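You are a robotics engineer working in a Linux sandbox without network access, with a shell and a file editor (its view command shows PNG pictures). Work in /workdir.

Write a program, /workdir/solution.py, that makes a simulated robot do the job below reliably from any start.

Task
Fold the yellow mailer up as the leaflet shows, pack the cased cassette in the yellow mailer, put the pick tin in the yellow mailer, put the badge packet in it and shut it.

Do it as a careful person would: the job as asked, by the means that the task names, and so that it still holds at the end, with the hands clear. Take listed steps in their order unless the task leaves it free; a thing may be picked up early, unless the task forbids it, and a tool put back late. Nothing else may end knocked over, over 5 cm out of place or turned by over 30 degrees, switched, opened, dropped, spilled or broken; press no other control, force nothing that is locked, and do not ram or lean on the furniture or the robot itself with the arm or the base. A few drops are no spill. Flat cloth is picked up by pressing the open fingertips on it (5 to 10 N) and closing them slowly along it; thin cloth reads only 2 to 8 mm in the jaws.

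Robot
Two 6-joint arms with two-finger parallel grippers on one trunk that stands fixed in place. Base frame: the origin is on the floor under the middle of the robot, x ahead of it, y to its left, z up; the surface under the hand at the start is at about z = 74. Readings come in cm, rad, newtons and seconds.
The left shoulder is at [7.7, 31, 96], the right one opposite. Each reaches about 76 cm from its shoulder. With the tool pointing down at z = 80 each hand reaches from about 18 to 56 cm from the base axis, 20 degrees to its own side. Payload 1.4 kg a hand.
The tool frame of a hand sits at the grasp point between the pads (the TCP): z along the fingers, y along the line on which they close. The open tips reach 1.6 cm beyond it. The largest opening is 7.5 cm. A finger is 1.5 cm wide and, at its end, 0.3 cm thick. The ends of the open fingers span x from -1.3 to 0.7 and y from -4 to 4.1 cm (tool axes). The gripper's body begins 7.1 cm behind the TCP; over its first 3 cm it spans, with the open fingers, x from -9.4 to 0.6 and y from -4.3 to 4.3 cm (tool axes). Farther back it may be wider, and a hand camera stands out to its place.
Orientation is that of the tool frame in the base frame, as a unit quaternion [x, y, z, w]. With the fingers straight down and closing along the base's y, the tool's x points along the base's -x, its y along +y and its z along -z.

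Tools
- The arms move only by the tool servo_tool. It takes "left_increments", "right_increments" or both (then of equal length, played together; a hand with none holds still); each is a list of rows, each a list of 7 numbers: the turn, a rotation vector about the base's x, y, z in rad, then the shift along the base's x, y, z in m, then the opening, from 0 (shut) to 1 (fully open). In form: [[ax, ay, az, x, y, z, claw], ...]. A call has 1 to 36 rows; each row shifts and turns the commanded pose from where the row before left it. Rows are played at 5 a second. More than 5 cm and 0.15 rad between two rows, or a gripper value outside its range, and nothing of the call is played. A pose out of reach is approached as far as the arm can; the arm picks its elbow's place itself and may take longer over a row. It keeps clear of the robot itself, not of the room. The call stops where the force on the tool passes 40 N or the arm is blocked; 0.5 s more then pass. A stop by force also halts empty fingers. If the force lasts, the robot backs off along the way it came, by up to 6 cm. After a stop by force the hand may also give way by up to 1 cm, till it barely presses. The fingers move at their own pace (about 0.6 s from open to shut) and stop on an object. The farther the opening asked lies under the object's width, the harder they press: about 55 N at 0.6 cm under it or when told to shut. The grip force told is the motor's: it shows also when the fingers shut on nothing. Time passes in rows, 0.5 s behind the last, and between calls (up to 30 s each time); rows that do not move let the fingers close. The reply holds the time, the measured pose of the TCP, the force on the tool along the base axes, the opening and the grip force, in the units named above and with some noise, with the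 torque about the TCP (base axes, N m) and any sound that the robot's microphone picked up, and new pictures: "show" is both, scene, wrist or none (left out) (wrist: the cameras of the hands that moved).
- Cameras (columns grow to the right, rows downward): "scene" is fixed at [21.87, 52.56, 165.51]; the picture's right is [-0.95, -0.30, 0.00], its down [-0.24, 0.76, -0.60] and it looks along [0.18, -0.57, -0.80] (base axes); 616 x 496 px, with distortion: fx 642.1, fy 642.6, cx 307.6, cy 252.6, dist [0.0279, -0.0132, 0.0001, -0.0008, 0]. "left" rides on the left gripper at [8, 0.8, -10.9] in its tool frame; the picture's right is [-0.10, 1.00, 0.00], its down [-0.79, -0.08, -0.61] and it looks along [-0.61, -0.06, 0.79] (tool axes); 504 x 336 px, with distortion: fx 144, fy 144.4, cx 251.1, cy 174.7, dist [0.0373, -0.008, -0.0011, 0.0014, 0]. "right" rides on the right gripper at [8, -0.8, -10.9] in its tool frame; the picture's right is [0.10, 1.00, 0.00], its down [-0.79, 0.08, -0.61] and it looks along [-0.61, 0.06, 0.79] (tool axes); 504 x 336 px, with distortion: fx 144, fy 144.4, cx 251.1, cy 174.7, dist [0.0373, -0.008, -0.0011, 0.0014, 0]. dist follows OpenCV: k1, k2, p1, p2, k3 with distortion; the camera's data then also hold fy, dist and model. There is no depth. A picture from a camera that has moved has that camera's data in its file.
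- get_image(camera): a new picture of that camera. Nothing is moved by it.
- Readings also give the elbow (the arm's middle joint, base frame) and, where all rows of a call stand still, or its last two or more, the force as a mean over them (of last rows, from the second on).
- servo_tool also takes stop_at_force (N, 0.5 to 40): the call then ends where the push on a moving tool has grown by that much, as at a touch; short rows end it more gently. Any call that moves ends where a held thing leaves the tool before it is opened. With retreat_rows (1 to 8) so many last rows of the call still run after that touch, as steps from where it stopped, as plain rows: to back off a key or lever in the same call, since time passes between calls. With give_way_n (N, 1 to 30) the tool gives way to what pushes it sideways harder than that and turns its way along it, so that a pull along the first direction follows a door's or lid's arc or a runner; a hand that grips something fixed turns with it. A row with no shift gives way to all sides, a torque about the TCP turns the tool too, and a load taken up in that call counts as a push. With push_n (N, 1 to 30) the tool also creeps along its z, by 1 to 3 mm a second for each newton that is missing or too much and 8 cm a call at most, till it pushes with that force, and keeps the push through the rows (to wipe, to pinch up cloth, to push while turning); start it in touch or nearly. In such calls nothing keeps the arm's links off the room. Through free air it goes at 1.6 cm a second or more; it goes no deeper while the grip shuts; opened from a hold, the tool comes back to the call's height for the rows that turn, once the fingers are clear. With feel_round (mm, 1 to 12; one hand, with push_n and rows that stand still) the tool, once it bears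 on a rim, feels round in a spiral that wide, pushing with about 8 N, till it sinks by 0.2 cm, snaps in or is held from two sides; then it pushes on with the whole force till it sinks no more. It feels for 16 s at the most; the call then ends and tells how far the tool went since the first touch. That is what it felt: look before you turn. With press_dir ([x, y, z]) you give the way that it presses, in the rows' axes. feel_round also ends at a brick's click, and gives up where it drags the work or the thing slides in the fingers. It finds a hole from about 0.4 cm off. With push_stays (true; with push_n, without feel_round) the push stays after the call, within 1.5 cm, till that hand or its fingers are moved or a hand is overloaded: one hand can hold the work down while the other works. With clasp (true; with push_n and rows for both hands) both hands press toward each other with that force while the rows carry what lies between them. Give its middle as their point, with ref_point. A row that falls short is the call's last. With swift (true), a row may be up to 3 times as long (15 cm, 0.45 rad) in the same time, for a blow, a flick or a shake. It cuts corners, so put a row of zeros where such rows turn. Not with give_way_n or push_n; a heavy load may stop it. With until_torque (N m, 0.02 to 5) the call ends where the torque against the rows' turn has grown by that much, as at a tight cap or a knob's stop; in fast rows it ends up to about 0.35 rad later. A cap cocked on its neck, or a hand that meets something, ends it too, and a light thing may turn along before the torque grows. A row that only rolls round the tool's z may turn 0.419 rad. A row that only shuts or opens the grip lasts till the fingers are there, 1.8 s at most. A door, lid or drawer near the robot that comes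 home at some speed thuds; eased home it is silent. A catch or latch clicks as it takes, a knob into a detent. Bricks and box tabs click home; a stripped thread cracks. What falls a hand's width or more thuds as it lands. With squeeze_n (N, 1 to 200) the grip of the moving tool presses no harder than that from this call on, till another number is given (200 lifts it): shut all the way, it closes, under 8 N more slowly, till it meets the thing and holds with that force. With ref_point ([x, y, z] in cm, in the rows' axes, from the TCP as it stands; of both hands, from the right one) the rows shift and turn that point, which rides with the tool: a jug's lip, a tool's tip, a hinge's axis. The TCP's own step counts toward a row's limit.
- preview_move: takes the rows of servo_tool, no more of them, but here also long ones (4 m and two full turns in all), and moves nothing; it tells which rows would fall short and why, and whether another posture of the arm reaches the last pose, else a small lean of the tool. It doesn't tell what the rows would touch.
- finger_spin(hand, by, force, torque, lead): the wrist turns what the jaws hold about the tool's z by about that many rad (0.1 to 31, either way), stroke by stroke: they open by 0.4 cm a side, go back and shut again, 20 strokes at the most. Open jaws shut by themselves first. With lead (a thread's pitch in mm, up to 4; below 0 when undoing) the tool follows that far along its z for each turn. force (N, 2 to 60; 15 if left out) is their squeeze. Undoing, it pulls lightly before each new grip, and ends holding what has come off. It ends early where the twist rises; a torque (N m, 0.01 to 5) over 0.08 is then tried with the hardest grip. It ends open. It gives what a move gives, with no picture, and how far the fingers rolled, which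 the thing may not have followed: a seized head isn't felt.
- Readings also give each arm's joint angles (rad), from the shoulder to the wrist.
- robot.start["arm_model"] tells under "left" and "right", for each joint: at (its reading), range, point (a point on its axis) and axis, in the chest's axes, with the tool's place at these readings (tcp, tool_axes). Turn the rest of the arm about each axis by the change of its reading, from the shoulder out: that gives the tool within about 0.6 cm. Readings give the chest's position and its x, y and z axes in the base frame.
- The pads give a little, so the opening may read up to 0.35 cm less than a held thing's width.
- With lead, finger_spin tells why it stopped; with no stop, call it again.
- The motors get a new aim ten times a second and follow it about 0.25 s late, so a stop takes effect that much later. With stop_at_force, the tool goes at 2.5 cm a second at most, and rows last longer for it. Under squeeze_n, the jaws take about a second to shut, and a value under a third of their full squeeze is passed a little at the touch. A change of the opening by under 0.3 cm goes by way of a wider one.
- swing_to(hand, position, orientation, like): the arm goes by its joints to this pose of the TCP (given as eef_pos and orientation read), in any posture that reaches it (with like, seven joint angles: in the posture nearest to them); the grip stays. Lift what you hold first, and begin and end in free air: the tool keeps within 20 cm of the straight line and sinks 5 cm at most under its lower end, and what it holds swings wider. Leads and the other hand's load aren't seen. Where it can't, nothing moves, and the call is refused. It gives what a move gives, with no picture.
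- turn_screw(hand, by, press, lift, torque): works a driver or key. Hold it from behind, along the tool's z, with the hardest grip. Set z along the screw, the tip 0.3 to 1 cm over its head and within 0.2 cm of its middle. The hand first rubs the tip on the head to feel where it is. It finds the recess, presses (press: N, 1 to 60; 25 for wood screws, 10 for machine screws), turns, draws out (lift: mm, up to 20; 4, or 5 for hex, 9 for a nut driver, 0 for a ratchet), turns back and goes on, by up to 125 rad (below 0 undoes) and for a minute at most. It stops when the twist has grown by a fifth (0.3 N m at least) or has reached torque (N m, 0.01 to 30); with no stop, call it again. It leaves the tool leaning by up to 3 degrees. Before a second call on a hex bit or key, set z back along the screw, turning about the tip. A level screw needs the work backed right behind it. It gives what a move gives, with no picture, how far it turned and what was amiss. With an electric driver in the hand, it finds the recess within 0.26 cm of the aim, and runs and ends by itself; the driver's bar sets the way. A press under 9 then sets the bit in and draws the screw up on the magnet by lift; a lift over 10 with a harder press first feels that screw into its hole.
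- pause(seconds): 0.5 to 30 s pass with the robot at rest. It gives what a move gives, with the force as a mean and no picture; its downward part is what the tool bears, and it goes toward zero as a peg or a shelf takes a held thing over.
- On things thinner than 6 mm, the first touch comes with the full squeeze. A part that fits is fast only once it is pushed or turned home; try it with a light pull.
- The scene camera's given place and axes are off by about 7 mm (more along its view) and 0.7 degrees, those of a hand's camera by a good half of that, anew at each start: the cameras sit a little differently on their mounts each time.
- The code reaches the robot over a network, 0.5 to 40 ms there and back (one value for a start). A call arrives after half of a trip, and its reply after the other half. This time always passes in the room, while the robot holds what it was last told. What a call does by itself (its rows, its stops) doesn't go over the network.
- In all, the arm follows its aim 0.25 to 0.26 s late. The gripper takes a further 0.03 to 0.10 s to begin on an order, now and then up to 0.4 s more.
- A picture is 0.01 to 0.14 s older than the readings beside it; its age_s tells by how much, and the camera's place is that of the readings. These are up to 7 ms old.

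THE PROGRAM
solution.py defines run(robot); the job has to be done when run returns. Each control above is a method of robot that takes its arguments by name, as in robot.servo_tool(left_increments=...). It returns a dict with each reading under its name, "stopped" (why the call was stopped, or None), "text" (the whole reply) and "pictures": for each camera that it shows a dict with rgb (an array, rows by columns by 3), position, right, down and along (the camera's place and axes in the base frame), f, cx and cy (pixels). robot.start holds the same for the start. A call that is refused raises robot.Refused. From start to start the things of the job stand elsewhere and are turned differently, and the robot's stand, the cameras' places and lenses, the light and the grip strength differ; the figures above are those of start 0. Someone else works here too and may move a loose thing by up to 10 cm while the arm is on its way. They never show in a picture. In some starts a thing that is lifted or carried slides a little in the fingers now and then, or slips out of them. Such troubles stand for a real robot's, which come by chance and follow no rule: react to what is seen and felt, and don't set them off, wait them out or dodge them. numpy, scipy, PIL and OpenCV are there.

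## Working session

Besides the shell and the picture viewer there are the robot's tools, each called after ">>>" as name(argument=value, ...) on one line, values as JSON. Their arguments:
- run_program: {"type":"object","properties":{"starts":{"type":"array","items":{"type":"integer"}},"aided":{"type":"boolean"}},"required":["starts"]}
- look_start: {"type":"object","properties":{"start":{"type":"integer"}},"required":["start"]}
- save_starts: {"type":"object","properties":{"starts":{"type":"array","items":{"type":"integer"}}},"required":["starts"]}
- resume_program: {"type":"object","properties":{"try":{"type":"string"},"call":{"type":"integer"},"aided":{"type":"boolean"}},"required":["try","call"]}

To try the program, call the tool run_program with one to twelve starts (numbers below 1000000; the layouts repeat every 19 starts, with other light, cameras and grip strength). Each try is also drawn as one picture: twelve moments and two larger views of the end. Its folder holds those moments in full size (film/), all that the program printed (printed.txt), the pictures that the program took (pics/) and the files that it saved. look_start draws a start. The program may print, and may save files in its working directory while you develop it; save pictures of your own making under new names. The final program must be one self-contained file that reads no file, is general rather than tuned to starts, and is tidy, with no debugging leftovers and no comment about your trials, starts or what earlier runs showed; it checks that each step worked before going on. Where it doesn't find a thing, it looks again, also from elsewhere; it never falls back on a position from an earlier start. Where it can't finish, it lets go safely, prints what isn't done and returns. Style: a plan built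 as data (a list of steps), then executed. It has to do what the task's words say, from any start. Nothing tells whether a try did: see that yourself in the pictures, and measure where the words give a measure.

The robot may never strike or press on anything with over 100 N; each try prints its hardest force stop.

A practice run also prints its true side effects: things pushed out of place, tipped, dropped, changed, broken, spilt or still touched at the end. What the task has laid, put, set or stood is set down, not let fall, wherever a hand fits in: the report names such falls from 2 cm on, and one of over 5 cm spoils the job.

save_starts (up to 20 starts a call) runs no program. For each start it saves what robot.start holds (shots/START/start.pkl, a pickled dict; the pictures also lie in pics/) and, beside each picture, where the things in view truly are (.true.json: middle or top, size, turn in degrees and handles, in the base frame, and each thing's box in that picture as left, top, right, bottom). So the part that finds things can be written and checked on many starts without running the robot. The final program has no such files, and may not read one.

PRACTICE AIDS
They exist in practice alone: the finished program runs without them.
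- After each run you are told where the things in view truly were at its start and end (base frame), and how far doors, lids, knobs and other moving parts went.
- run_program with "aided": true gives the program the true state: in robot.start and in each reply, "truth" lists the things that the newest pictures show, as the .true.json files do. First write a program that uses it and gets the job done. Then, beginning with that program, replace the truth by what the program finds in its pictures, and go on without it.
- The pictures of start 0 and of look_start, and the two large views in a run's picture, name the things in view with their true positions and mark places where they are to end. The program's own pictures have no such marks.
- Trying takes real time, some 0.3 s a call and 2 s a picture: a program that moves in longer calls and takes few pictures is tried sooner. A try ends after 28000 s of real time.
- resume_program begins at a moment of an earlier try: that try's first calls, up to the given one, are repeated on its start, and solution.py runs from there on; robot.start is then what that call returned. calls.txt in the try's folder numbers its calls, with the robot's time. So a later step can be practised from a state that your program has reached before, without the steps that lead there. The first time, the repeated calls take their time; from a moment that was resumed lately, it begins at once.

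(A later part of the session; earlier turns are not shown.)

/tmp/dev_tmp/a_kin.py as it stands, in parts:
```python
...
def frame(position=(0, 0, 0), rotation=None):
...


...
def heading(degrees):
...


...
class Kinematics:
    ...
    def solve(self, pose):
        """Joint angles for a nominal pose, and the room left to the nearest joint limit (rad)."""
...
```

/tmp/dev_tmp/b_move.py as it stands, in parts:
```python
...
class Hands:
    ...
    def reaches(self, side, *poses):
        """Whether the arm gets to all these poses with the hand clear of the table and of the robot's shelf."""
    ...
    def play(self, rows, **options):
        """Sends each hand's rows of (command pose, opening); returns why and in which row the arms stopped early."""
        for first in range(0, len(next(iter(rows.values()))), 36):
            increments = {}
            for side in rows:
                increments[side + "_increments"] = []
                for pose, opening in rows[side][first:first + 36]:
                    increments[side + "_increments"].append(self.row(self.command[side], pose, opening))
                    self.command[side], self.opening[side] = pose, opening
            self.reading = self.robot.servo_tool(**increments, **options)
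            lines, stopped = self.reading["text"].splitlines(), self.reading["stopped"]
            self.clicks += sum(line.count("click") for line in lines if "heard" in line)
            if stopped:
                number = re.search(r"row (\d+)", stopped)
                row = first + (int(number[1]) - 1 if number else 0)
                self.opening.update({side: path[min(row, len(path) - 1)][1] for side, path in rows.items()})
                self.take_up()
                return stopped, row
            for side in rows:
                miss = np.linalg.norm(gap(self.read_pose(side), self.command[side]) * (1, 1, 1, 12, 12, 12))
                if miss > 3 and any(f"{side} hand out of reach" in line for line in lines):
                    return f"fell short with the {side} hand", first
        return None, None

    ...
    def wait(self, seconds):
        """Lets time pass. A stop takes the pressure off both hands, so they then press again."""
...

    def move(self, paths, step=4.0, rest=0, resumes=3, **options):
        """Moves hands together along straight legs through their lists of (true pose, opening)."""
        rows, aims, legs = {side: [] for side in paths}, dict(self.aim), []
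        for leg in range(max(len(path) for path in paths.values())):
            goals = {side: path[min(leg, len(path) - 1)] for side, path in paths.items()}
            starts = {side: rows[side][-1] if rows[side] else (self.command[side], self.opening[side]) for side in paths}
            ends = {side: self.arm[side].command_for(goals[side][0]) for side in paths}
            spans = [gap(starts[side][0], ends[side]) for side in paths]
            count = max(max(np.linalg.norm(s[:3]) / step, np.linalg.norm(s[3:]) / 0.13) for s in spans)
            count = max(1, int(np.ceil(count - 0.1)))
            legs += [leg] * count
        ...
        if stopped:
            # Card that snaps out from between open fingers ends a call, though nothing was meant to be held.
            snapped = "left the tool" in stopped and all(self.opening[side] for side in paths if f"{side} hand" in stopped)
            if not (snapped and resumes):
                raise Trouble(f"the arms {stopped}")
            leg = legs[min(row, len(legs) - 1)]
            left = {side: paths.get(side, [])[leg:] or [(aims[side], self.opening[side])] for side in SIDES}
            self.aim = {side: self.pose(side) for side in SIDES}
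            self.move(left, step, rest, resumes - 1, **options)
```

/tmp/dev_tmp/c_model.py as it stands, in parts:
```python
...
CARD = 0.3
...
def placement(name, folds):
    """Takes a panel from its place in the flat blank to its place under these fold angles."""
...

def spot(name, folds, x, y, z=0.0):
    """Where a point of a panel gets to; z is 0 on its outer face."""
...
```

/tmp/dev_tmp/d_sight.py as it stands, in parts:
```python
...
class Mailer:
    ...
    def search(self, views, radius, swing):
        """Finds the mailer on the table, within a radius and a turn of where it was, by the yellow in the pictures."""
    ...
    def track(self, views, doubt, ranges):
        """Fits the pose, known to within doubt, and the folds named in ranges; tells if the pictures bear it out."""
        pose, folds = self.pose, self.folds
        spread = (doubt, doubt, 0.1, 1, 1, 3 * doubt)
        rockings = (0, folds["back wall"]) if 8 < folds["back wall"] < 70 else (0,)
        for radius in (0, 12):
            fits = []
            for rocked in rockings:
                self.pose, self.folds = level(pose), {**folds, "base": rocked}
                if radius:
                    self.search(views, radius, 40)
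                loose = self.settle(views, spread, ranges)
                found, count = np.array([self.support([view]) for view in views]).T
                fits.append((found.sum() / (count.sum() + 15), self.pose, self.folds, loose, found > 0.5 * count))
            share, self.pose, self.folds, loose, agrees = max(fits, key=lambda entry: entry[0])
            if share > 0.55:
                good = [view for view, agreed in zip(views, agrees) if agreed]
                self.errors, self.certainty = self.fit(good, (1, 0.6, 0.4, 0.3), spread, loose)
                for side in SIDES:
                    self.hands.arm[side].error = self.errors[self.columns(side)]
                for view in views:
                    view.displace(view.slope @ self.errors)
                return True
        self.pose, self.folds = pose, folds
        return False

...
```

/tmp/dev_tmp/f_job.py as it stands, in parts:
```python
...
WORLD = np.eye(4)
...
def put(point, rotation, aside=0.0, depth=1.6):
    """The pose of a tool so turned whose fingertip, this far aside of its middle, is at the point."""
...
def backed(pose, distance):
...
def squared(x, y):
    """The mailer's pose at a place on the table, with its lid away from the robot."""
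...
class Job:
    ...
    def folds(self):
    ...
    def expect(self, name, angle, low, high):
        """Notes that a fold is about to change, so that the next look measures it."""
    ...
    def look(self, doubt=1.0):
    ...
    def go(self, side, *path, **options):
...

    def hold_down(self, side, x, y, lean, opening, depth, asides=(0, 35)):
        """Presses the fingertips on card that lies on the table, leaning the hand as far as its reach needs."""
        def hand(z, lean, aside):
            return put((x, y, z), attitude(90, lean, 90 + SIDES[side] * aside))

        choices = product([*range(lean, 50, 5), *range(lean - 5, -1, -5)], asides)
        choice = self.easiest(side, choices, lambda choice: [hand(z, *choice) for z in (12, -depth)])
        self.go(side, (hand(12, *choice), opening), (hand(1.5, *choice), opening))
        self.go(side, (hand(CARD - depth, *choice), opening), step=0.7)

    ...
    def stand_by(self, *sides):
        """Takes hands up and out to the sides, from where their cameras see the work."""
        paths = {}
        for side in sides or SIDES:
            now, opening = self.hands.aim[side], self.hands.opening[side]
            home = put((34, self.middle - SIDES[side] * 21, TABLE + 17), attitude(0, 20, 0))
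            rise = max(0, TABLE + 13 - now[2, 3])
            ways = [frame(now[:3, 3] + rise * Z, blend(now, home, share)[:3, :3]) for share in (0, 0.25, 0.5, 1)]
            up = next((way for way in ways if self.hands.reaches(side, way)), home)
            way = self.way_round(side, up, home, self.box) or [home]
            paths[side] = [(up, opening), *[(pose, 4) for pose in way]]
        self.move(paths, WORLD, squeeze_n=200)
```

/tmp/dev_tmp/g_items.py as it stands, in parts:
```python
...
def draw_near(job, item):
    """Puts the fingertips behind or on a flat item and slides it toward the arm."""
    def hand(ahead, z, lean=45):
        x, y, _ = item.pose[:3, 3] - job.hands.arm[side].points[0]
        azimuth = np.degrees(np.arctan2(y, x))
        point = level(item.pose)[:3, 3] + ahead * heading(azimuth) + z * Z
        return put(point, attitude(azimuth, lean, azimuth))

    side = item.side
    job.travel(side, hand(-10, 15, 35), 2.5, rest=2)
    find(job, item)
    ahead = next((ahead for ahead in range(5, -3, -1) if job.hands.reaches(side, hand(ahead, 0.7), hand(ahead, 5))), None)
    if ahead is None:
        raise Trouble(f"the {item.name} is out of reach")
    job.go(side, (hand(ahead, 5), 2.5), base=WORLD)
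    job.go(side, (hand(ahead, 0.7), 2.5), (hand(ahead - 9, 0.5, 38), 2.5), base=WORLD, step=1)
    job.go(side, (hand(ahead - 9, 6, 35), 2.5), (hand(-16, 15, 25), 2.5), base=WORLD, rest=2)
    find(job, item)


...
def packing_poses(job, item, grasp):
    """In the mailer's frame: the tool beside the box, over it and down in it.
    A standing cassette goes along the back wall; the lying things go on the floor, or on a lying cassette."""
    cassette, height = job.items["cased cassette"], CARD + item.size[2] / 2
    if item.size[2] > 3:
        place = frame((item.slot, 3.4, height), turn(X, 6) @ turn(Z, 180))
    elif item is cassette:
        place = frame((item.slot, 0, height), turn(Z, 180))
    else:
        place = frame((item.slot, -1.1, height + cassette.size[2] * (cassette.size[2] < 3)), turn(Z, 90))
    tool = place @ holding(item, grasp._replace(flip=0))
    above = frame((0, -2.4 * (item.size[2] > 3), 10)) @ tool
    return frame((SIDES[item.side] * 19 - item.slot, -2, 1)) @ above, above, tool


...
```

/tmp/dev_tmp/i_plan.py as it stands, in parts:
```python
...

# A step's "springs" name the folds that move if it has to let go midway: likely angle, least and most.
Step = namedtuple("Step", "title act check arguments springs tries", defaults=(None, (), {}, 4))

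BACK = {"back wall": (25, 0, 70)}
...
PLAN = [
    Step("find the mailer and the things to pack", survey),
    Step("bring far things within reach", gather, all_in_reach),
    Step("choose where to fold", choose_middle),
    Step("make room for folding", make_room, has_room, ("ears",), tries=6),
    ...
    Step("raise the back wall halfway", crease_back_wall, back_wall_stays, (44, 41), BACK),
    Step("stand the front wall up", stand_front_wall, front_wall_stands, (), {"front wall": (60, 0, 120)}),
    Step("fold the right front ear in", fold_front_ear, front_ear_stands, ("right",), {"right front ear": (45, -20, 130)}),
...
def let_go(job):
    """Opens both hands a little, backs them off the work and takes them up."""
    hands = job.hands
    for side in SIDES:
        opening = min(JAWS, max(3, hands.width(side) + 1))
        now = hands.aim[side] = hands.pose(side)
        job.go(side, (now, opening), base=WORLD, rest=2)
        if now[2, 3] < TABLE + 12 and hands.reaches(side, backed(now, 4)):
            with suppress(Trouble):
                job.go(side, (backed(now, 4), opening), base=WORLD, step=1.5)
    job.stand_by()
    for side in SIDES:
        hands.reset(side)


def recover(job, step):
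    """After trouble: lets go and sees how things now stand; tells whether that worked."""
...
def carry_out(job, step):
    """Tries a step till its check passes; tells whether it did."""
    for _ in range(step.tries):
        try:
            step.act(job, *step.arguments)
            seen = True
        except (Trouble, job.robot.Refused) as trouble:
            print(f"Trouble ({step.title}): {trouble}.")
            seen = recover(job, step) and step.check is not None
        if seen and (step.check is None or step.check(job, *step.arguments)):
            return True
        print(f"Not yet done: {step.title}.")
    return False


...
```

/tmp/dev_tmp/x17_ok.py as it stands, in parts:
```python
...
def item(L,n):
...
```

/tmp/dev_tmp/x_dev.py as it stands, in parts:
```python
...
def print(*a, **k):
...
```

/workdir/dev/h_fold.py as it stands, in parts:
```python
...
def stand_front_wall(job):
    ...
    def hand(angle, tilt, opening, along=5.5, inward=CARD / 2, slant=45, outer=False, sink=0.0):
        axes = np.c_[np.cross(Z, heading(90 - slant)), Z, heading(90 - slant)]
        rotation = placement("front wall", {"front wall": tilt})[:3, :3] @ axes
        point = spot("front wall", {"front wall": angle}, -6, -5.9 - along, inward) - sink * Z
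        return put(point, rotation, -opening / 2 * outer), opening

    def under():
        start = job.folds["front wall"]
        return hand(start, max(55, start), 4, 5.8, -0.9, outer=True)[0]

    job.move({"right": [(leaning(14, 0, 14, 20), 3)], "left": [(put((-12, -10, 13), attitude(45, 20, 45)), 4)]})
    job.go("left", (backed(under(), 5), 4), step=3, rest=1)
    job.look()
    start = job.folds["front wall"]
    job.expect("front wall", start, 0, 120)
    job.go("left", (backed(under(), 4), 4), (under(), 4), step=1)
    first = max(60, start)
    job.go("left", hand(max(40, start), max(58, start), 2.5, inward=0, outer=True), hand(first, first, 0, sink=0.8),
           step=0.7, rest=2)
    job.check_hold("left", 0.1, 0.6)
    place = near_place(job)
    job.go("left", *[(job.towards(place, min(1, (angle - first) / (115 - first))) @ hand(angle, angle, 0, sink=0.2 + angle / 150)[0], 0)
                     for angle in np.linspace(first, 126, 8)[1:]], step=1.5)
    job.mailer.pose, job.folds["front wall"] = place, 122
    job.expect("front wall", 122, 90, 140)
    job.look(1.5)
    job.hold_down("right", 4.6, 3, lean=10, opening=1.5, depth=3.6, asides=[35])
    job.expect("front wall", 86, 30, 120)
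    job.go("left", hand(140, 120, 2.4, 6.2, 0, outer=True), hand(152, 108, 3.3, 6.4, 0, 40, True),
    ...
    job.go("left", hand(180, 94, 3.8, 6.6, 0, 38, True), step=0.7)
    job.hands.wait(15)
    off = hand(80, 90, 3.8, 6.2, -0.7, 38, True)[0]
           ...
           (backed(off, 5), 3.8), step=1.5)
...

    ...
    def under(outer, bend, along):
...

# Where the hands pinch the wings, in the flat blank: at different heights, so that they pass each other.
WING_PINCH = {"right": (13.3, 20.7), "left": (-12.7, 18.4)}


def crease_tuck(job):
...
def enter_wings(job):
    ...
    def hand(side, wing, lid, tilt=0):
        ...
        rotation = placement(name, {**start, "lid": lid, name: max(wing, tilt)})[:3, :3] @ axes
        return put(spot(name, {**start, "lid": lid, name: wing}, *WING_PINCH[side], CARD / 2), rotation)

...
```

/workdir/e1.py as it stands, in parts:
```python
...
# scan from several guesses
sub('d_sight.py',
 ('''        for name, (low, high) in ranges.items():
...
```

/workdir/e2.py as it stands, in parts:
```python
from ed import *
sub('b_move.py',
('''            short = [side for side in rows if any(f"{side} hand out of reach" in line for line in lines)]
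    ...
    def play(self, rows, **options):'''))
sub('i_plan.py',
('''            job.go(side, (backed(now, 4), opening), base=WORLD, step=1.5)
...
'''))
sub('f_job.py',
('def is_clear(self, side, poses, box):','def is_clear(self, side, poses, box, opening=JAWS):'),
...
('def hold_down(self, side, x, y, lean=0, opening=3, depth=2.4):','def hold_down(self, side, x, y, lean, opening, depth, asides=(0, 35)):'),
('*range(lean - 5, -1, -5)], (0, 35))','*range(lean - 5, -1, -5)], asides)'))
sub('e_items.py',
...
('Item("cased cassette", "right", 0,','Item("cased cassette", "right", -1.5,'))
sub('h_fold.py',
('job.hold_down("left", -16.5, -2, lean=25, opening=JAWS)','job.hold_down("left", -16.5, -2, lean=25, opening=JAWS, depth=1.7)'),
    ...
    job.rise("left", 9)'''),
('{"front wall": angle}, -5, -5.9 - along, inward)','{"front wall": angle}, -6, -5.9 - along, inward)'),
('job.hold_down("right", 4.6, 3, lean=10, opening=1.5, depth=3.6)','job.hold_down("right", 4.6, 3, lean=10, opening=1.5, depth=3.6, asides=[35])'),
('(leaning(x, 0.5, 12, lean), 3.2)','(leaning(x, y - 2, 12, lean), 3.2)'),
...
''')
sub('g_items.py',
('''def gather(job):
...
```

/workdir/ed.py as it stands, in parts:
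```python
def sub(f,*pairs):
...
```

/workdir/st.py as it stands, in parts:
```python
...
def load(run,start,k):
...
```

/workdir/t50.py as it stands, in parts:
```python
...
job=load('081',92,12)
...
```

```bash
cd /workdir; cat > /tmp/e.py <<'E'
exec(open('/workdir/ed.py').read())
sub('h_fold.py',
 ('''# Where the hands pinch the wings, in the flat blank: at different heights, so that they pass each other.
WING_PINCH = {"right": (13.3, 20.7), "left": (-12.7, 18.4)}

''',''),
 ('*WING_PINCH[side], CARD / 2','sign * 13.3, 20.7, CARD / 2'),
 ('{"front wall": angle}, -6, -5.9 - along','{"front wall": angle}, -5, -5.9 - along'),
 (', depth=3.6, asides=[35])',', depth=3.6)'),
 ('job.hands.wait(15)','job.hands.wait(12)'),
 ('''    job.go("left", (backed(under(), 5), 4), step=3, rest=1)
    job.look()
    start = job.folds["front wall"]
''','''    job.go("left", (backed(under(), 5), 4), step=3, rest=1)
    job.expect("front wall", job.folds["front wall"], 0, 100)
    job.look()
    start = job.folds["front wall"]
'''),
)
sub('f_job.py',
 ('def hold_down(self, side, x, y, lean, opening, depth, asides=(0, 35)):','def hold_down(self, side, x, y, lean, opening, depth):'),
 ('*range(lean - 5, -1, -5)], asides)','*range(lean - 5, -1, -5)], (0, 35))'),
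)
sub('b_move.py',
 ('def move(self, paths, step=4.0, rest=0, resumes=3, **options):','def move(self, paths, step=4.0, rest=0, resumes=3, exact=True, **options):'),
 ('''        for side in rows:
            for pose, _ in rows[side]:
                if self.arm[side].solve(pose)[1] < 0:
''','''        for side in rows:
            for pose, _ in rows[side]:
                if exact and self.arm[side].solve(pose)[1] < -0.05:
'''),
)
E
python3 /tmp/e.py; sed -n 60,181p dev/a_kin.py; cat dry.py
```

```text
def blend(a, b, share):
    twist = spin_vector(b[:3, :3] @ a[:3, :3].T)
    return frame(a[:3, 3] + share * (b[:3, 3] - a[:3, 3]), spin(share * twist) @ a[:3, :3])


def gap(a, b):
    """Shift and rotation vector that lead from pose a to pose b."""
    return np.r_[b[:3, 3] - a[:3, 3], spin_vector(b[:3, :3] @ a[:3, :3].T)]


def lever(arm):
    """Maps a small shift and turn at one point to the shift and turn at another, this far from it."""
    matrix = np.eye(6)
    matrix[:3, 3:] = [[0, arm[2], -arm[1]], [-arm[2], 0, arm[0]], [arm[1], -arm[0], 0]]
    return matrix


def wrap(degrees, period=360):
    return (degrees + period / 2) % period - period / 2


def heading(degrees):
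    return np.array([np.cos(np.radians(degrees)), np.sin(np.radians(degrees)), 0.0])


def bearing(pose):
    """The heading of a pose's x axis."""
    return np.degrees(np.arctan2(pose[1, 0], pose[0, 0]))


def level(pose):
    """The pose set down flat on the table."""
    return frame((*pose[:2, 3], TABLE), turn(Z, bearing(pose)))


def attitude(yaw, lean=0.0, toward=0.0):
    """Tool axes: fingers down, the hand's back toward yaw, then the fingers leant toward a heading."""
    return turn(heading(toward - 90), lean) @ turn(Z, yaw) @ np.diag([-1.0, 1.0, -1.0])


# ---------------------------------------------------------------- arm model

class Kinematics:
    """An arm's chain, with small unknown errors at every link and at the camera's mount."""

    JOINTS = [0, 1, 3, 4, 5, 6]
    WRIST = np.array([-4.4, 0.0, -16.7])
    SPREAD = np.r_[[0.6] * 3, np.radians([0.65] * 3),                       # the arm's foot
                   [0.14] * 18,                                             # link lengths
                   np.radians([0.45, 0.45, 0.45, 2.0, 2.0, 2.0]),           # joint zeros
                   [0.3] * 3, np.radians([0.35] * 3)]                       # camera mount

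    def __init__(self, model, chest):
        self.zero = np.array(model["at"])[self.JOINTS]
        self.limits = np.array(model["range"])[self.JOINTS]
        self.points = np.array(model["point"])[self.JOINTS] + chest
        self.axes = np.array([unit(model["axis"][j]) for j in self.JOINTS])
        tool = Rotation.from_matrix(np.array(model["tool_axes"]).T).as_matrix()
        self.tool = frame(model["tcp"] + chest, tool)
        self.error = np.zeros(len(self.SPREAD))
        self.sense = np.sign(self.axes[0, 2])

    def links(self, q):
        """Nominal joint points, joint axes, link rotations and the tool's pose."""
        pose, points, axes, rotations = np.eye(4), [], [], []
        for point, axis, angle in zip(self.points, self.axes, np.degrees(q - self.zero)):
            pose = pose @ about(point, axis, angle)
            points.append(carry(pose, point))
            axes.append(pose[:3, :3] @ axis)
            rotations.append(pose[:3, :3])
        return np.array(points), np.array(axes), rotations, pose @ self.tool

    def nominal(self, q):
        return self.links(q)[3]

    def sensitivity(self, q):
        """The nominal tool pose, and how each error parameter shifts and turns it."""
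        points, axes, rotations, tool = self.links(q)
        tcp = tool[:3, 3]
        slope = np.zeros((6, len(self.SPREAD)))
        slope[:, :6] = lever(tcp - points[0])
        slope[:3, 6:24] = np.hstack(rotations)
        slope[:, 24:30] = np.r_[np.cross(axes, tcp - points).T, axes.T]
        return tool, slope

    def actual(self, pose):
        """Where the tool truly is when it reads this pose."""
        offset = self.sensitivity(self.solve(pose)[0])[1] @ self.error
        return frame(pose[:3, 3] + offset[:3], spin(offset[3:]) @ pose[:3, :3])

    def solve(self, pose):
        """Joint angles for a nominal pose, and the room left to the nearest joint limit (rad)."""
        wrist = carry(pose, self.WRIST) - self.points[0]
        azimuth = np.arctan2(wrist[1], wrist[0])
        local = spin(-azimuth * Z) @ pose[:3, :3]
        pitch = np.arctan2(-local[2, 2], local[0, 2])
        sway = np.arcsin(np.clip(local[1, 2], -1, 1))
        bent = spin(pitch * Y) @ spin(sway * Z) @ spin(np.pi / 2 * Y)
        twist = bent.T @ local
        roll = np.arctan2(twist[1, 0], twist[0, 0])
        out = np.hypot(*wrist[:2]) - 2.0 - 7.3 * np.cos(pitch)
        up = wrist[2] + self.points[0, 2] - self.points[1, 2] + 7.3 * np.sin(pitch)
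        upper, fore, crook = 26.4, 25.22, 0.2402
        cosine = (out ** 2 + up ** 2 - upper ** 2 - fore ** 2) / (2 * upper * fore)
        bend = np.arccos(np.clip(cosine, -1, 1))
        shoulder = np.arctan2(out, up) - np.arctan2(fore * np.sin(bend), upper + fore * np.cos(bend))
        elbow = bend + crook
        q = np.array([self.sense * azimuth, shoulder, elbow, pitch - shoulder - elbow + np.pi / 2,
                      np.pi / 2 - self.sense * sway, self.sense * roll])
        room = min((q - self.limits[:, 0]).min(), (self.limits[:, 1] - q).min(), 2 * (0.96 - cosine))
        return q, room

    def command_for(self, pose):
        """The pose to command so that the tool truly gets to this one."""
        command = pose
        for _ in range(2):
            offset = self.sensitivity(self.solve(command)[0])[1] @ self.error
            command = frame(pose[:3, 3] - offset[:3], spin(-offset[3:]) @ pose[:3, :3])
        return command

# dry run of the plan against a robot that just follows its commands
import time,pickle,sys,glob
for f in sorted(glob.glob('/workdir/dev/[a-i]_*.py')): exec(open(f).read())
from util import truth
np.set_printoptions(precision=1,suppress=True,linewidth=200)
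src=open('/workdir/dev/x_dev.py').read(); exec(src[src.index('def short'):src.index('class Spy')])
class Robot:
    class Refused(Exception): pass
    def __init__(s,i):
        s.start=pickle.load(open(f'/workdir/shots/{i}/start.pkl','rb')); s.tr=truth(i); s.rows=0; s.i=i
        s.T={h:frame(s.start[h+'_eef_pos'],Rotation.from_quat(s.start[h+'_orientation']).as_matrix()) for h in SIDES}; s.w={h:7.5 for h in SIDES}; s.notes={}
    def reply(s):
        r={'stopped':None,'text':'heard: click'}
        for h,T in s.T.items():
            r[h+'_eef_pos']=T[:3,3]; r[h+'_orientation']=Rotation.from_matrix(T[:3,:3]).as_quat(); r[h+'_force']=[0,0,27]; r[h+'_gripper_width']=s.w[h]
        return r
    def note(s,k,v):
        k=(s.step,k); s.notes[k]=min(v,s.notes.get(k,v))
    def servo_tool(s,**k):
        for n in range(max(len(k.get(h+'_increments',[])) for h in SIDES)):
            s.rows+=1
            for h in SIDES:
                if h+'_increments' not in k: continue
                row=k[h+'_increments'][n]; assert np.linalg.norm(row[:3])<0.15 and np.linalg.norm(row[3:6])<0.05,row
                T=s.T[h].copy(); T[:3,:3]=spin(row[:3])@T[:3,:3]; T[:3,3]+=100*np.array(row[3:6]); s.T[h]=T; s.w[h]=row[6]*7.5
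                q=carry(T,Hands.CORNERS); d=np.maximum(q[:,0]-16,np.maximum(q[:,2]-86.3,abs(q[:,1])-42)).min()
                if d<0.7: s.note('plate '+h[0],d)
                if q[:,2].min()<74.5: s.note('table '+h[0],q[:,2].min()-74)
                room=s.H.arm[h].solve(T)[1]
                if room<0.04: s.note('room '+h[0],room*100)
            a,b=(carry(s.T[h],BODY[:,:3]) for h in SIDES); d=(np.linalg.norm(a[:,None]-b,axis=2)-BODY[:,3:]-BODY[:,3]).min()
            if d<1: s.note('hands',d)
        return s.reply()
    def pause(s,**k): return s.reply()
    def preview_move(s,**k): return {"text":"ok"}
BODY=beads(((-4.4,0,-11,3.2),(-4.4,0,-24,4.0)),((0,0,-11,0.8),(8,0,-11,1.6)),*[((x,-3,-8.5,1.7),(x,3,-8.5,1.7)) for x in(-0.8,-4.4,-8)])
def survey_(job):
    r=job.robot; tr=r.tr; m=job.mailer; V=[m.view(c,p) for c,p in r.start['pictures'].items()]
    t=tr['yellow mailer']; m.pose=frame([*t['centre'][:2],TABLE],turn(Z,t['yaw']))
    for n,it in job.items.items(): it.pose=frame(tr[n]['centre'],turn(Z,tr[n]['yaw']))
    V=[m.view(c,p) for c,p in r.start['pictures'].items()]; job.room=Room(V,m,job.items.values()); job.views=lambda *a:V
    real=[f for f in sorted(glob.glob('/workdir/runs/07[7-9]_start*/states.pkl')+glob.glob('/workdir/runs/0[89]*_start*/states.pkl')+glob.glob('/workdir/runs/1*_start*/states.pkl')) if int(f.split('_start')[1].split('/')[0])%19==r.i%19]
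    for f in real[::-1]:
        S=pickle.load(open(f,'rb'))
        if 0 in S and 1 in S:
            st=unplain(S[1]); vars(job.room).update(st['room']); job.room.free=np.unpackbits(np.frombuffer(st['room']['free'],np.uint8)).reshape(Room.SHAPE)>0; r.log+='real '; break
    t0=time.time(); job.stand_by()
def look(job,doubt=1):
    for k,v in job.unsure.items():
        if v==(0,60): job.folds[k]+=10
    job.unsure={}; return [0]
Job.look=look; Job.check_hold=lambda *a:0; Item.search=lambda *a:1; Item.fit=lambda s,v,p:(1,p); find=lambda *a:0
import traceback
old=set_down
def set_down(job,item,tool):
    job.robot.log+=f' [{job.robot.step}{item.name.split()[1][:3]} {job.hands.aim[item.side][:2,3].round()}->{tool[:2,3].round()} lean {np.degrees(np.arccos(-tool[2,2])):.0f}]'
    old(job,item,tool)
_dn=draw_near
def draw_near(job,item):
    _dn(job,item); job.robot.log+=f' DRAW{item.pose[:2,3].round()}'; item.pose=frame(-6*unit((item.pose[:3,3]-[6,30,0])*(1,1,0)))@item.pose
Item.area_in_box=lambda *a:9
_wr=Job.way_round
def wr(job,side,a,b,box):
    w=_wr(job,side,a,b,box); c=sys._getframe(1).f_code.co_name
    if c=='travel' and w is None: job.robot.log+=f' NOWAY{job.robot.step}'
    return w
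Job.way_round=wr
for i in map(int,sys.argv[1:]) if sys.argv[1:] else range(19):
    r=Robot(i); job=Job(r); r.H=job.hands; r.log=''
    for n,st in enumerate(PLAN):
        r.step=n
        if n==5: job.mailer.pose=frame([*np.random.uniform(-2,2,2),0])@flat_place(job,job.middle)@frame(rotation=turn(Z,np.random.uniform(-6,6)))
        try:
            (survey_ if n==0 else st.act)(job,*st.arguments)
            if n==2: r.log+=f' mid {job.middle}'
            if n in (1,8,10,11) and not st.check(job,*st.arguments): r.log+=f' again{n}'; st.act(job,*st.arguments)
        except Trouble as e:
            r.log+=f' FAIL {n} {e} {[(a.name,a.lineno) for a in traceback.extract_tb(e.__traceback__)[1:3]]}'; break
    print(i,'x',job.room and job.room.near,r.rows,r.log,' '.join(f'{k[0]}:{k[1]} {v:.1f}' for k,v in r.notes.items()))
```

```bash
cd /workdir; cat > /tmp/e.py <<'E'
exec(open('/workdir/ed.py').read())
sub('b_move.py',
 ('self.move(left, step, rest, resumes - 1, **options)','self.move(left, step, rest, resumes - 1, exact, **options)'),
 ('''"""Moves hands together along straight legs through their lists of (true pose, opening)."""''',
  '''"""Moves hands together along straight legs through their lists of (true pose, opening).
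        A move that need not be exact may cut across what is out of reach."""'''),
)
sub('f_job.py',
 ('self.move(paths, WORLD, squeeze_n=200)','self.move(paths, WORLD, exact=False, squeeze_n=200)'),
)
sub('i_plan.py',
 ('job.go(side, (now, opening), base=WORLD, rest=2)','job.go(side, (now, opening), base=WORLD, rest=2, exact=False)'),
 ('''# A step's "springs" name the folds that move if it has to let go midway: likely angle, least and most.
Step = namedtuple("Step", "title act check arguments springs tries", defaults=(None, (), {}, 4))''',
  '''# A step's "springs" name the folds that move if it has to let go midway: likely angle, least and most.
# A "whole" step counts only when it has run to its end.
Step = namedtuple("Step", "title act check arguments springs tries whole", defaults=(None, (), {}, 5, False))'''),
 ('Step("find the mailer and the things to pack", survey),','Step("find the mailer and the things to pack", survey, whole=True),'),
 ('gather, all_in_reach),','gather, all_in_reach, tries=6),'),
 ('Step("choose where to fold", choose_middle),','Step("choose where to fold", choose_middle, whole=True),'),
 ('{"front wall": (60, 0, 120)}),','{"front wall": (60, 0, 120)}, 6, True),'),
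 ('seen = recover(job, step) and step.check is not None','seen = recover(job, step) and not step.whole'),
)
sub('g_items.py',
 ('job.go(side, (hand(ahead, 0.7), 2.5), (hand(ahead - 9, 0.5, 38), 2.5), base=WORLD, step=1)','job.go(side, (hand(ahead, -0.8), 2.5), (hand(ahead - 9, -0.5, 38), 2.5), base=WORLD, step=1)'),
 ('job.hands.reaches(side, hand(ahead, 0.7), hand(ahead, 5))','job.hands.reaches(side, hand(ahead, 0), hand(ahead, 5))'),
)
E
python3 /tmp/e.py; cat > /tmp/t.py <<'E'
from st import *
job=load('081',96,12)
print(job.mailer.pose[:3,3], job.middle, job.folds['front wall'])
def hand(angle, tilt, opening, along=5.5, inward=CARD / 2, slant=45, outer=False, sink=0.0):
        axes = np.c_[np.cross(Z, heading(90 - slant)), Z, heading(90 - slant)]
        rotation = placement("front wall", {"front wall": tilt})[:3, :3] @ axes
        point = spot("front wall", {"front wall": angle}, -5, -5.9 - along, inward) - sink * Z
        return put(point, rotation, -opening / 2 * outer), opening
arm=job.hands.arm['left']
for x in (38,39,40,41,42):
  for y in (-2,0,2,4):
    P=squared(x,y); out=[]
    for st in (20,35):
      u=hand(st,55,4,5.8,-0.9,outer=True)[0]
      for b in (5,3,0):
        q,r=arm.solve(P@backed(u,b)); out.append(round(r,2))
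    print(x,y,out, np.argmin(np.minimum(q-arm.limits[:,0],arm.limits[:,1]-q)))
E
PYTHONPATH=/workdir python3 /tmp/t.py; ./w.sh 081 96 12 12 14
```

```text
== 12 stand the front wall up call 250 t 304
251 1650 R[14 0.1 14] d[0 -0.1 0] F[-3 7 0] w3.02 L[-12 -9.8 13] d[0 -0.1 0] F[0 -1 -3] w4.03
# Trouble (stand the front wall up): the left hand cannot reach [28 12 82].
252 2129>2117 R[14 0 14] d[-0.1 0 0] F[0 0 1] w3.99
253 2129>2117 L[-12 -9.8 13] d[0 0 0] F[0 -1 0] w5.03
254 2121>1050 R[20.7 -7.3 17] d[0.1 -0.3 0] F[-1 1 0] w3.99 L[-21.1 -7.2 16.7] d[-0.2 0.1 0.2] F[0 -1 -2] w4.01
255 267>2227 R[20.7 -7.4 17] d[0.1 -0.2 0] F[-1 2 0] w3.99
256 267>2227 L[-21.1 -7.2 16.7] d[-0.1 0.1 0.2] F[0 -1 0] w4.01
 LOOK25 pics..101 ok 0.79/746 1.1s M[41.2 1.8 73.9 -89.3] err[0.1 -0.3 0.7] fw=18(20)
# Not yet done: stand the front wall up.
260 1650 R[14 -0.1 14.1] d[0 0.1 0] F[0 3 0] w2.96 L[-12.1 -9.9 13.1] d[0.2 -0.1 0] F[0 0 -1] w4.01
# Trouble (stand the front wall up): the left hand cannot reach [28 12 82].
261 2129>2117 R[14.1 -0.1 14] d[-0.1 0 0] F[0 1 1] w3.97
262 2129>2117 L[-12.1 -9.9 13.1] d[0 0 0] F[0 1 1] w4.99Traceback (most recent call last):
  File "/tmp/t.py", line 1, in <module>
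    from st import *
  File "/workdir/st.py", line 3, in <module>
    for f in sorted(glob.glob('/workdir/dev/[a-i]_*.py')): exec(open(f).read())
                                                           ~~~~^^^^^^^^^^^^^^^^
  File "<string>", line 6, in <module>
ModuleNotFoundError: No module named 'cv2'
```

```bash
cd /workdir; cat > /tmp/e.py <<'E'
exec(open('/workdir/ed.py').read())
sub('g_items.py',
 ('frame((item.slot, -1.1, height + cassette','frame((item.slot, -1.6, height + cassette'),
 ('above = frame((0, -2.4 * (item.size[2] > 3), 10)) @ tool','above = frame((0, -2.4 if item.size[2] > 3 else -0.5, 10)) @ tool'),
)
sub('d_sight.py',
 ('for radius in (0, 12):','for radius, swing in ((0, 0), (12, 40), (20, 80)):'),
 ('self.search(views, radius, 40)','self.search(views, radius, swing)'),
)
E
python3 /tmp/e.py; ./mk.sh dev; ./dr.sh
```

```text
0 x 21.5 1745 real mid -6 [3cas [45 -39]->[36 -39]] [3tin [65 20]->[60 17] lean 40] [7cas [36 -39]->[48 -36]] 
1 x 30.5 1683 real mid 2 [3cas [44 -31]->[37 -32]] [7cas [37 -32]->[52 -29]] 
2 x 30.5 1837 real DRAW[69 10] mid -6 [3cas [56 -41]->[37 -40] lean 15] [3tin [47 21]->[36 26]] [3pac [63 12]->[60 18] lean 40] [7cas [37 -41]->[49 -38]] 
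3 x 17.5 1707 mid -6 [3pac [37 21]->[52 24]] [3tin [40 9]->[58 15] lean 15] 
4 x 14.5 1768 real mid -4 [3cas [52 -38]->[32 -38] lean 15] [3pac [28 20]->[51 27]] [3tin [49 8]->[56 17] lean 15] [7cas [33 -38]->[46 -34]] 
5 x 21.0 1665 mid -6 [3pac [51 20]->[45 26]] [7cas [35 -38]->[51 -36]] 
6 x 17.5 1746 mid -4 [3cas [50 -36]->[33 -38]] [3tin [27 22]->[27 24]] [7cas [33 -38]->[49 -36]] 
7 x 25.5 1716 mid -6 [3tin [45 19]->[36 27]] [3pac [34 5]->[58 20]] 
8 x 29.5 1676 real mid 2 [3cas [57 -31]->[36 -32] lean 30] [7cas [37 -32]->[52 -30]] 
9 x 25.0 1679 real mid -6 [3pac [42 17]->[31 26]] [3tin [51 10]->[58 21] lean 15] 
10 x 15.0 1714 real mid 4 [3cas [44 -30]->[31 -28]] [3pac [34 33]->[34 36]] [7cas [31 -28]->[46 -28]] 
11 x 22.5 1767 real mid -4 [3cas [49 -35]->[36 -36]] [3tin [42 25]->[43 27]] [3pac [33 21]->[30 26]] [7cas [36 -36]->[51 -33]] 
12 x 21.0 1700 mid -2 [3cas [41 -32]->[30 -33]] [7cas [30 -33]->[51 -32]] 
13 x 18.0 1708 mid 0 [3pac [22 34]->[24 32] lean 20] [3tin [50 20]->[55 21]] 
14 x 30.5 1776 real DRAW[70 14] mid -4 [3pac [51 26]->[51 27]] [3tin [62 14]->[59 18] lean 40] [7cas [47 -42]->[46 -44]] 
15 x 20.0 1693 mid 2 [3pac [39 22]->[54 24]] [3tin [56 13]->[60 27] lean 30] 
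16 x 30.0 1669 real mid -6 [3tin [47 17]->[34 26]] [3pac [38 5]->[60 14] lean 30] 
17 x 15.5 1704 real mid 0 [3pac [33 25]->[51 31]] [3tin [21 13]->[55 20] lean 20] 
18 x 16.0 1693 mid -4 [3tin [38 18]->[25 26]] [3pac [51 8]->[58 18] lean 15] 
```

>>> run_program(starts=[114,115,116,117,119,120,121,125,126,127,129,132], aided=true)

```text
start 114: the program ran to its end; ended at 770 s after 575 calls; force stops 0; side effects: none; picture: runs/084_start114/film.png
truly, at the start (base frame, cm): yellow mailer middle [33.8, -5.7, 74.1], turned -123.0 degrees; cased cassette middle [44.9, -38.7, 77.4], turned -26.0 degrees; yellow mailer inside top [34.1, -5.9, 74.3], turned -123.0 degrees; pick tin middle [66.3, 20.4, 74.8], turned -179.0 degrees; badge packet middle [56.6, 25.4, 74.8], turned 176.0 degrees; modular synthesiser middle [43.3, 56.5, 77.1], turned -90.0 degrees; yellow plug middle [27.4, 41.8, 74.6], turned 0.0 degrees; red plug middle [24.4, 42.1, 74.6], turned 0.0 degrees; blue plug middle [30.4, 37.7, 74.6], turned 0.0 degrees; yellow mailer right outer wall middle [26.8, -16.7, 74.1], turned to -0.0 degrees (shut 90.0, open 0.0); purple plug middle [33.4, 36.1, 74.6], turned 0.0 degrees; yellow mailer right back ear middle [35.4, -20.6, 74.1], turned to 0.0 degrees (shut 90.0, open 0.0); yellow mailer back wall middle [41.8, -10.9, 74.1], turned to -0.0 degrees (shut 90.0, open 0.0); yellow mailer right wall top middle [24.6, -20.0, 74.1], turned to 0.0 degrees (shut 90.0, open 0.0); yellow mailer right front ear middle [19.6, -10.5, 74.1], turned to -0.0 degrees (shut 90.0, open 0.0); yellow mailer front wall middle [25.8, -0.6, 74.1], turned to -0.0 degrees (shut 90.0, open 0.0)
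truly, at the end (base frame, cm): pick tin middle [35.2, -4.4, 75.1], turned 176.0 degrees; badge packet middle [35.4, 2.0, 75.1], turned 176.0 degrees; yellow mailer left wall top middle [38.0, 7.7, 81.5], turned to 84.1 degrees (shut 90.0, open 0.0); yellow mailer right wall top middle [36.8, -10.3, 81.5], turned to 86.8 degrees (shut 90.0, open 0.0); yellow mailer left front ear middle [34.5, 7.9, 77.9], turned to 89.5 degrees (shut 90.0, open 0.0); yellow mailer left lid wing middle [38.5, 6.9, 79.3], turned to 89.1 degrees (shut 90.0, open 0.0); yellow mailer left outer wall middle [38.0, 8.0, 77.8], turned to 89.6 degrees (shut 90.0, open 0.0); yellow mailer left inner wall middle [37.9, 7.3, 77.9], turned to 95.3 degrees (shut 90.0, open 0.0); yellow mailer right lid wing middle [37.4, -9.6, 79.3], turned to 89.0 degrees (shut 90.0, open 0.0); yellow mailer right outer wall middle [36.8, -10.6, 77.8], turned to 89.6 degrees (shut 90.0, open 0.0); yellow mailer right front ear middle [33.3, -10.1, 77.9], turned to 89.5 degrees (shut 90.0, open 0.0); yellow mailer right inner wall middle [36.8, -9.9, 77.9], turned to 92.7 degrees (shut 90.0, open 0.0); yellow mailer lid middle [38.2, -1.4, 82.0], turned to 89.5 degrees (shut 90.0, open 0.0); yellow mailer tuck flap middle [32.1, -0.9, 79.3], turned to 88.0 degrees (shut 90.0, open 0.0); yellow mailer front wall middle [31.2, -0.9, 77.8], turned to 85.7 degrees (shut 90.0, open 0.0); purple plug middle [33.4, 36.1, 74.6], turned 0.0 degrees
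truly, parts that move: yellow mailer right outer wall turns from 90 (shut) to 0 (open) degrees: -0 at the start, -0.1 to 91.1 on the way, 89.6 at the end; yellow mailer right back ear turns from 90 (shut) to 0 (open) degrees: 0 at the start, 0 to 172 on the way, 89.5 at the end; yellow mailer back wall turns from 90 (shut) to 0 (open) degrees: -0 at the start, -0 to 92.3 on the way, 84.8 at the end; yellow mailer right wall top turns from 90 (shut) to 0 (open) degrees: 0 at the start, -0.5 to 90.1 on the way, 86.8 at the end; yellow mailer right front ear turns from 90 (shut) to 0 (open) degrees: -0 at the start, -22.1 to 164.1 on the way, 89.5 at the end; yellow mailer front wall turns from 90 (shut) to 0 (open) degrees: -0 at the start, -0 to 144.6 on the way, 85.7 at the end; yellow mailer left outer wall turns from 90 (shut) to 0 (open) degrees: -0 at the start, -0.2 to 90.4 on the way, 89.6 at the end; yellow mailer left wall top turns from 90 (shut) to 0 (open) degrees: 0 at the start, -0.3 to 98.7 on the way, 84.1 at the end
Not yet done: bring far things within reach.
Not yet done: square the blank up.
Trouble (roll the right wall in): the tabs of the right wall do not click home.
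Not yet done: roll the right wall in.
ALL DONE t 770.0

start 115: the program ran to its end; ended at 665 s after 479 calls; force stops 2, the hardest at 45 N; side effects: none; picture: runs/084_start115/film.png
truly, at the start (base frame, cm): yellow mailer middle [42.7, 8.6, 74.1], turned -105.0 degrees; cased cassette middle [43.9, -31.1, 77.4], turned 5.0 degrees; yellow mailer inside top [43.1, 8.5, 74.3], turned -105.0 degrees; pick tin middle [57.3, 37.4, 74.8], turned 33.0 degrees; badge packet middle [36.1, 37.6, 74.8], turned -1.0 degrees; yellow mailer left front ear middle [36.6, 22.3, 74.1], turned to -0.0 degrees (shut 90.0, open 0.0); yellow mailer left outer wall middle [46.0, 21.2, 74.1], turned to -0.0 degrees (shut 90.0, open 0.0); yellow mailer left wall top middle [47.0, 25.1, 74.1], turned to 0.0 degrees (shut 90.0, open 0.0); yellow mailer left inner wall middle [48.0, 28.9, 74.1], turned to 0.0 degrees (shut 90.0, open 0.0); yellow mailer front wall middle [33.5, 11.0, 74.1], turned to -0.0 degrees (shut 90.0, open 0.0); yellow mailer right front ear middle [30.7, -0.3, 74.1], turned to -0.0 degrees (shut 90.0, open 0.0); yellow mailer right wall top middle [38.5, -7.8, 74.1], turned to 0.0 degrees (shut 90.0, open 0.0); yellow mailer left back ear middle [54.8, 17.5, 74.1], turned to 0.0 degrees (shut 90.0, open 0.0); yellow mailer right inner wall middle [37.5, -11.6, 74.1], turned to 0.0 degrees (shut 90.0, open 0.0); yellow mailer right outer wall middle [39.5, -3.9, 74.1], turned to -0.0 degrees (shut 90.0, open 0.0); purple plug middle [43.4, 46.1, 74.6], turned 0.0 degrees
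truly, at the end (base frame, cm): yellow mailer middle [35.2, 0.3, 74.2], turned -86.0 degrees; cased cassette middle [51.7, -28.3, 77.4], turned -40.0 degrees; yellow mailer inside top [35.6, 0.4, 74.3], turned -86.0 degrees; pick tin middle [57.3, 37.4, 74.8], turned 33.0 degrees; badge packet middle [36.1, 37.6, 74.8], turned -1.0 degrees; yellow mailer left inner wall middle [33.7, 21.1, 75.4], turned to -1.6 degrees (shut 90.0, open 0.0); yellow mailer right front ear middle [32.0, -8.9, 78.1], turned to 90.2 degrees (shut 90.0, open 0.0); yellow mailer right inner wall middle [36.7, -20.5, 74.2], turned to 0.2 degrees (shut 90.0, open 0.0); yellow mailer right wall top middle [36.4, -16.6, 74.2], turned to -0.0 degrees (shut 90.0, open 0.0); yellow mailer left wall top middle [34.0, 17.3, 74.4], turned to 14.9 degrees (shut 90.0, open 0.0); yellow mailer right outer wall middle [36.2, -12.6, 74.2], turned to 0.2 degrees (shut 90.0, open 0.0); yellow mailer right back ear middle [42.5, -8.2, 78.5], turned to 89.6 degrees (shut 90.0, open 0.0); yellow mailer left back ear middle [41.2, 10.3, 78.5], turned to 79.0 degrees (shut 90.0, open 0.0); yellow mailer left front ear middle [30.7, 9.0, 78.1], turned to 90.9 degrees (shut 90.0, open 0.0); yellow mailer left outer wall middle [34.3, 13.3, 74.2], turned to 1.5 degrees (shut 90.0, open 0.0); yellow mailer left lid wing middle [49.8, 12.3, 83.1], turned to 0.5 degrees (shut 90.0, open 0.0)
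truly, parts that move: yellow mailer left front ear turns from 90 (shut) to 0 (open) degrees: -0 at the start, -27.3 to 165.7 on the way, 90.9 at the end; yellow mailer left outer wall turns from 90 (shut) to 0 (open) degrees: -0 at the start, -0.2 to 15.3 on the way, 1.5 at the end; yellow mailer left wall top turns from 90 (shut) to 0 (open) degrees: 0 at the start, -0.1 to 41.4 on the way, 14.9 at the end; yellow mailer left inner wall turns from 90 (shut) to 0 (open) degrees: 0 at the start, -3.9 to 12.9 on the way, -1.6 at the end; yellow mailer front wall turns from 90 (shut) to 0 (open) degrees: -0 at the start, -0 to 146.5 on the way, 80 at the end; yellow mailer right front ear turns from 90 (shut) to 0 (open) degrees: -0 at the start, -27.3 to 167.4 on the way, 90.2 at the end; yellow mailer right wall top turns from 90 (shut) to 0 (open) degrees: 0 at the start, -0.2 to 0.5 on the way, -0 at the end; yellow mailer left back ear turns from 90 (shut) to 0 (open) degrees: 0 at the start, 0 to 172 on the way, 79 at the end
Trouble (crease the front wall): the arms stopped in row 5 (left hand): the force on the tool passed its limit at 40 N (the readings are from after the stop); the commanded pose is now the measured one.
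Not yet done: bend the back wall further.
Trouble (bend the back wall further): the mailer does not look as expected.
Not yet done: bend the back wall further.
Not yet done: raise the back wall halfway.
Trouble (roll the left wall in): the left wall did not come up.
Not yet done: roll the left wall in.
Trouble (roll the left wall in): the left wall did not come up.
Not yet done: roll the left wall in.
Trouble (roll the left wall in): the left wall did not come up.
Not yet done: roll the left wall in.
Trouble (roll the left wall in): the left wall did not come up.
Not yet done: roll the left wall in.
Trouble (roll the left wall in): the arms stopped in row 5 (left hand): the force on the tool passed its limit at 45 N (the readings are from after the stop); the commanded pose is now the measured one.
Not yet done: roll the left wall in.
FAILED at 15 roll the left wall in t 663.9

start 116: the program ran to its end; ended at 126 s after 86 calls; force stops 1, the hardest at 40 N; side effects: none; picture: runs/084_start116/film.png
truly, at the start (base frame, cm): yellow mailer middle [39.2, -10.0, 74.1], turned -94.0 degrees; cased cassette middle [56.4, -41.2, 77.4], turned 9.0 degrees; yellow mailer inside top [39.6, -10.0, 74.3], turned -94.0 degrees; pick tin middle [47.0, 20.6, 74.8], turned 130.0 degrees; badge packet middle [68.9, 9.6, 74.8], turned -46.0 degrees; red plug middle [34.4, 37.1, 74.6], turned 0.0 degrees; yellow plug middle [37.4, 36.8, 74.6], turned 0.0 degrees; blue plug middle [40.4, 32.7, 74.6], turned 0.0 degrees; yellow mailer right front ear middle [28.9, -20.9, 74.1], turned to -0.0 degrees (shut 90.0, open 0.0); yellow mailer front wall middle [29.7, -9.3, 74.1], turned to -0.0 degrees (shut 90.0, open 0.0); yellow mailer right outer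 wall middle [38.2, -23.0, 74.1], turned to -0.0 degrees (shut 90.0, open 0.0); purple plug middle [43.4, 31.1, 74.6], turned 0.0 degrees; yellow mailer right wall top middle [37.9, -27.0, 74.1], turned to 0.0 degrees (shut 90.0, open 0.0); yellow mailer right inner wall middle [37.6, -30.9, 74.1], turned to 0.0 degrees (shut 90.0, open 0.0); yellow mailer left front ear middle [30.7, 2.3, 74.1], turned to -0.0 degrees (shut 90.0, open 0.0); modular synthesiser middle [53.3, 51.5, 77.1], turned -90.0 degrees
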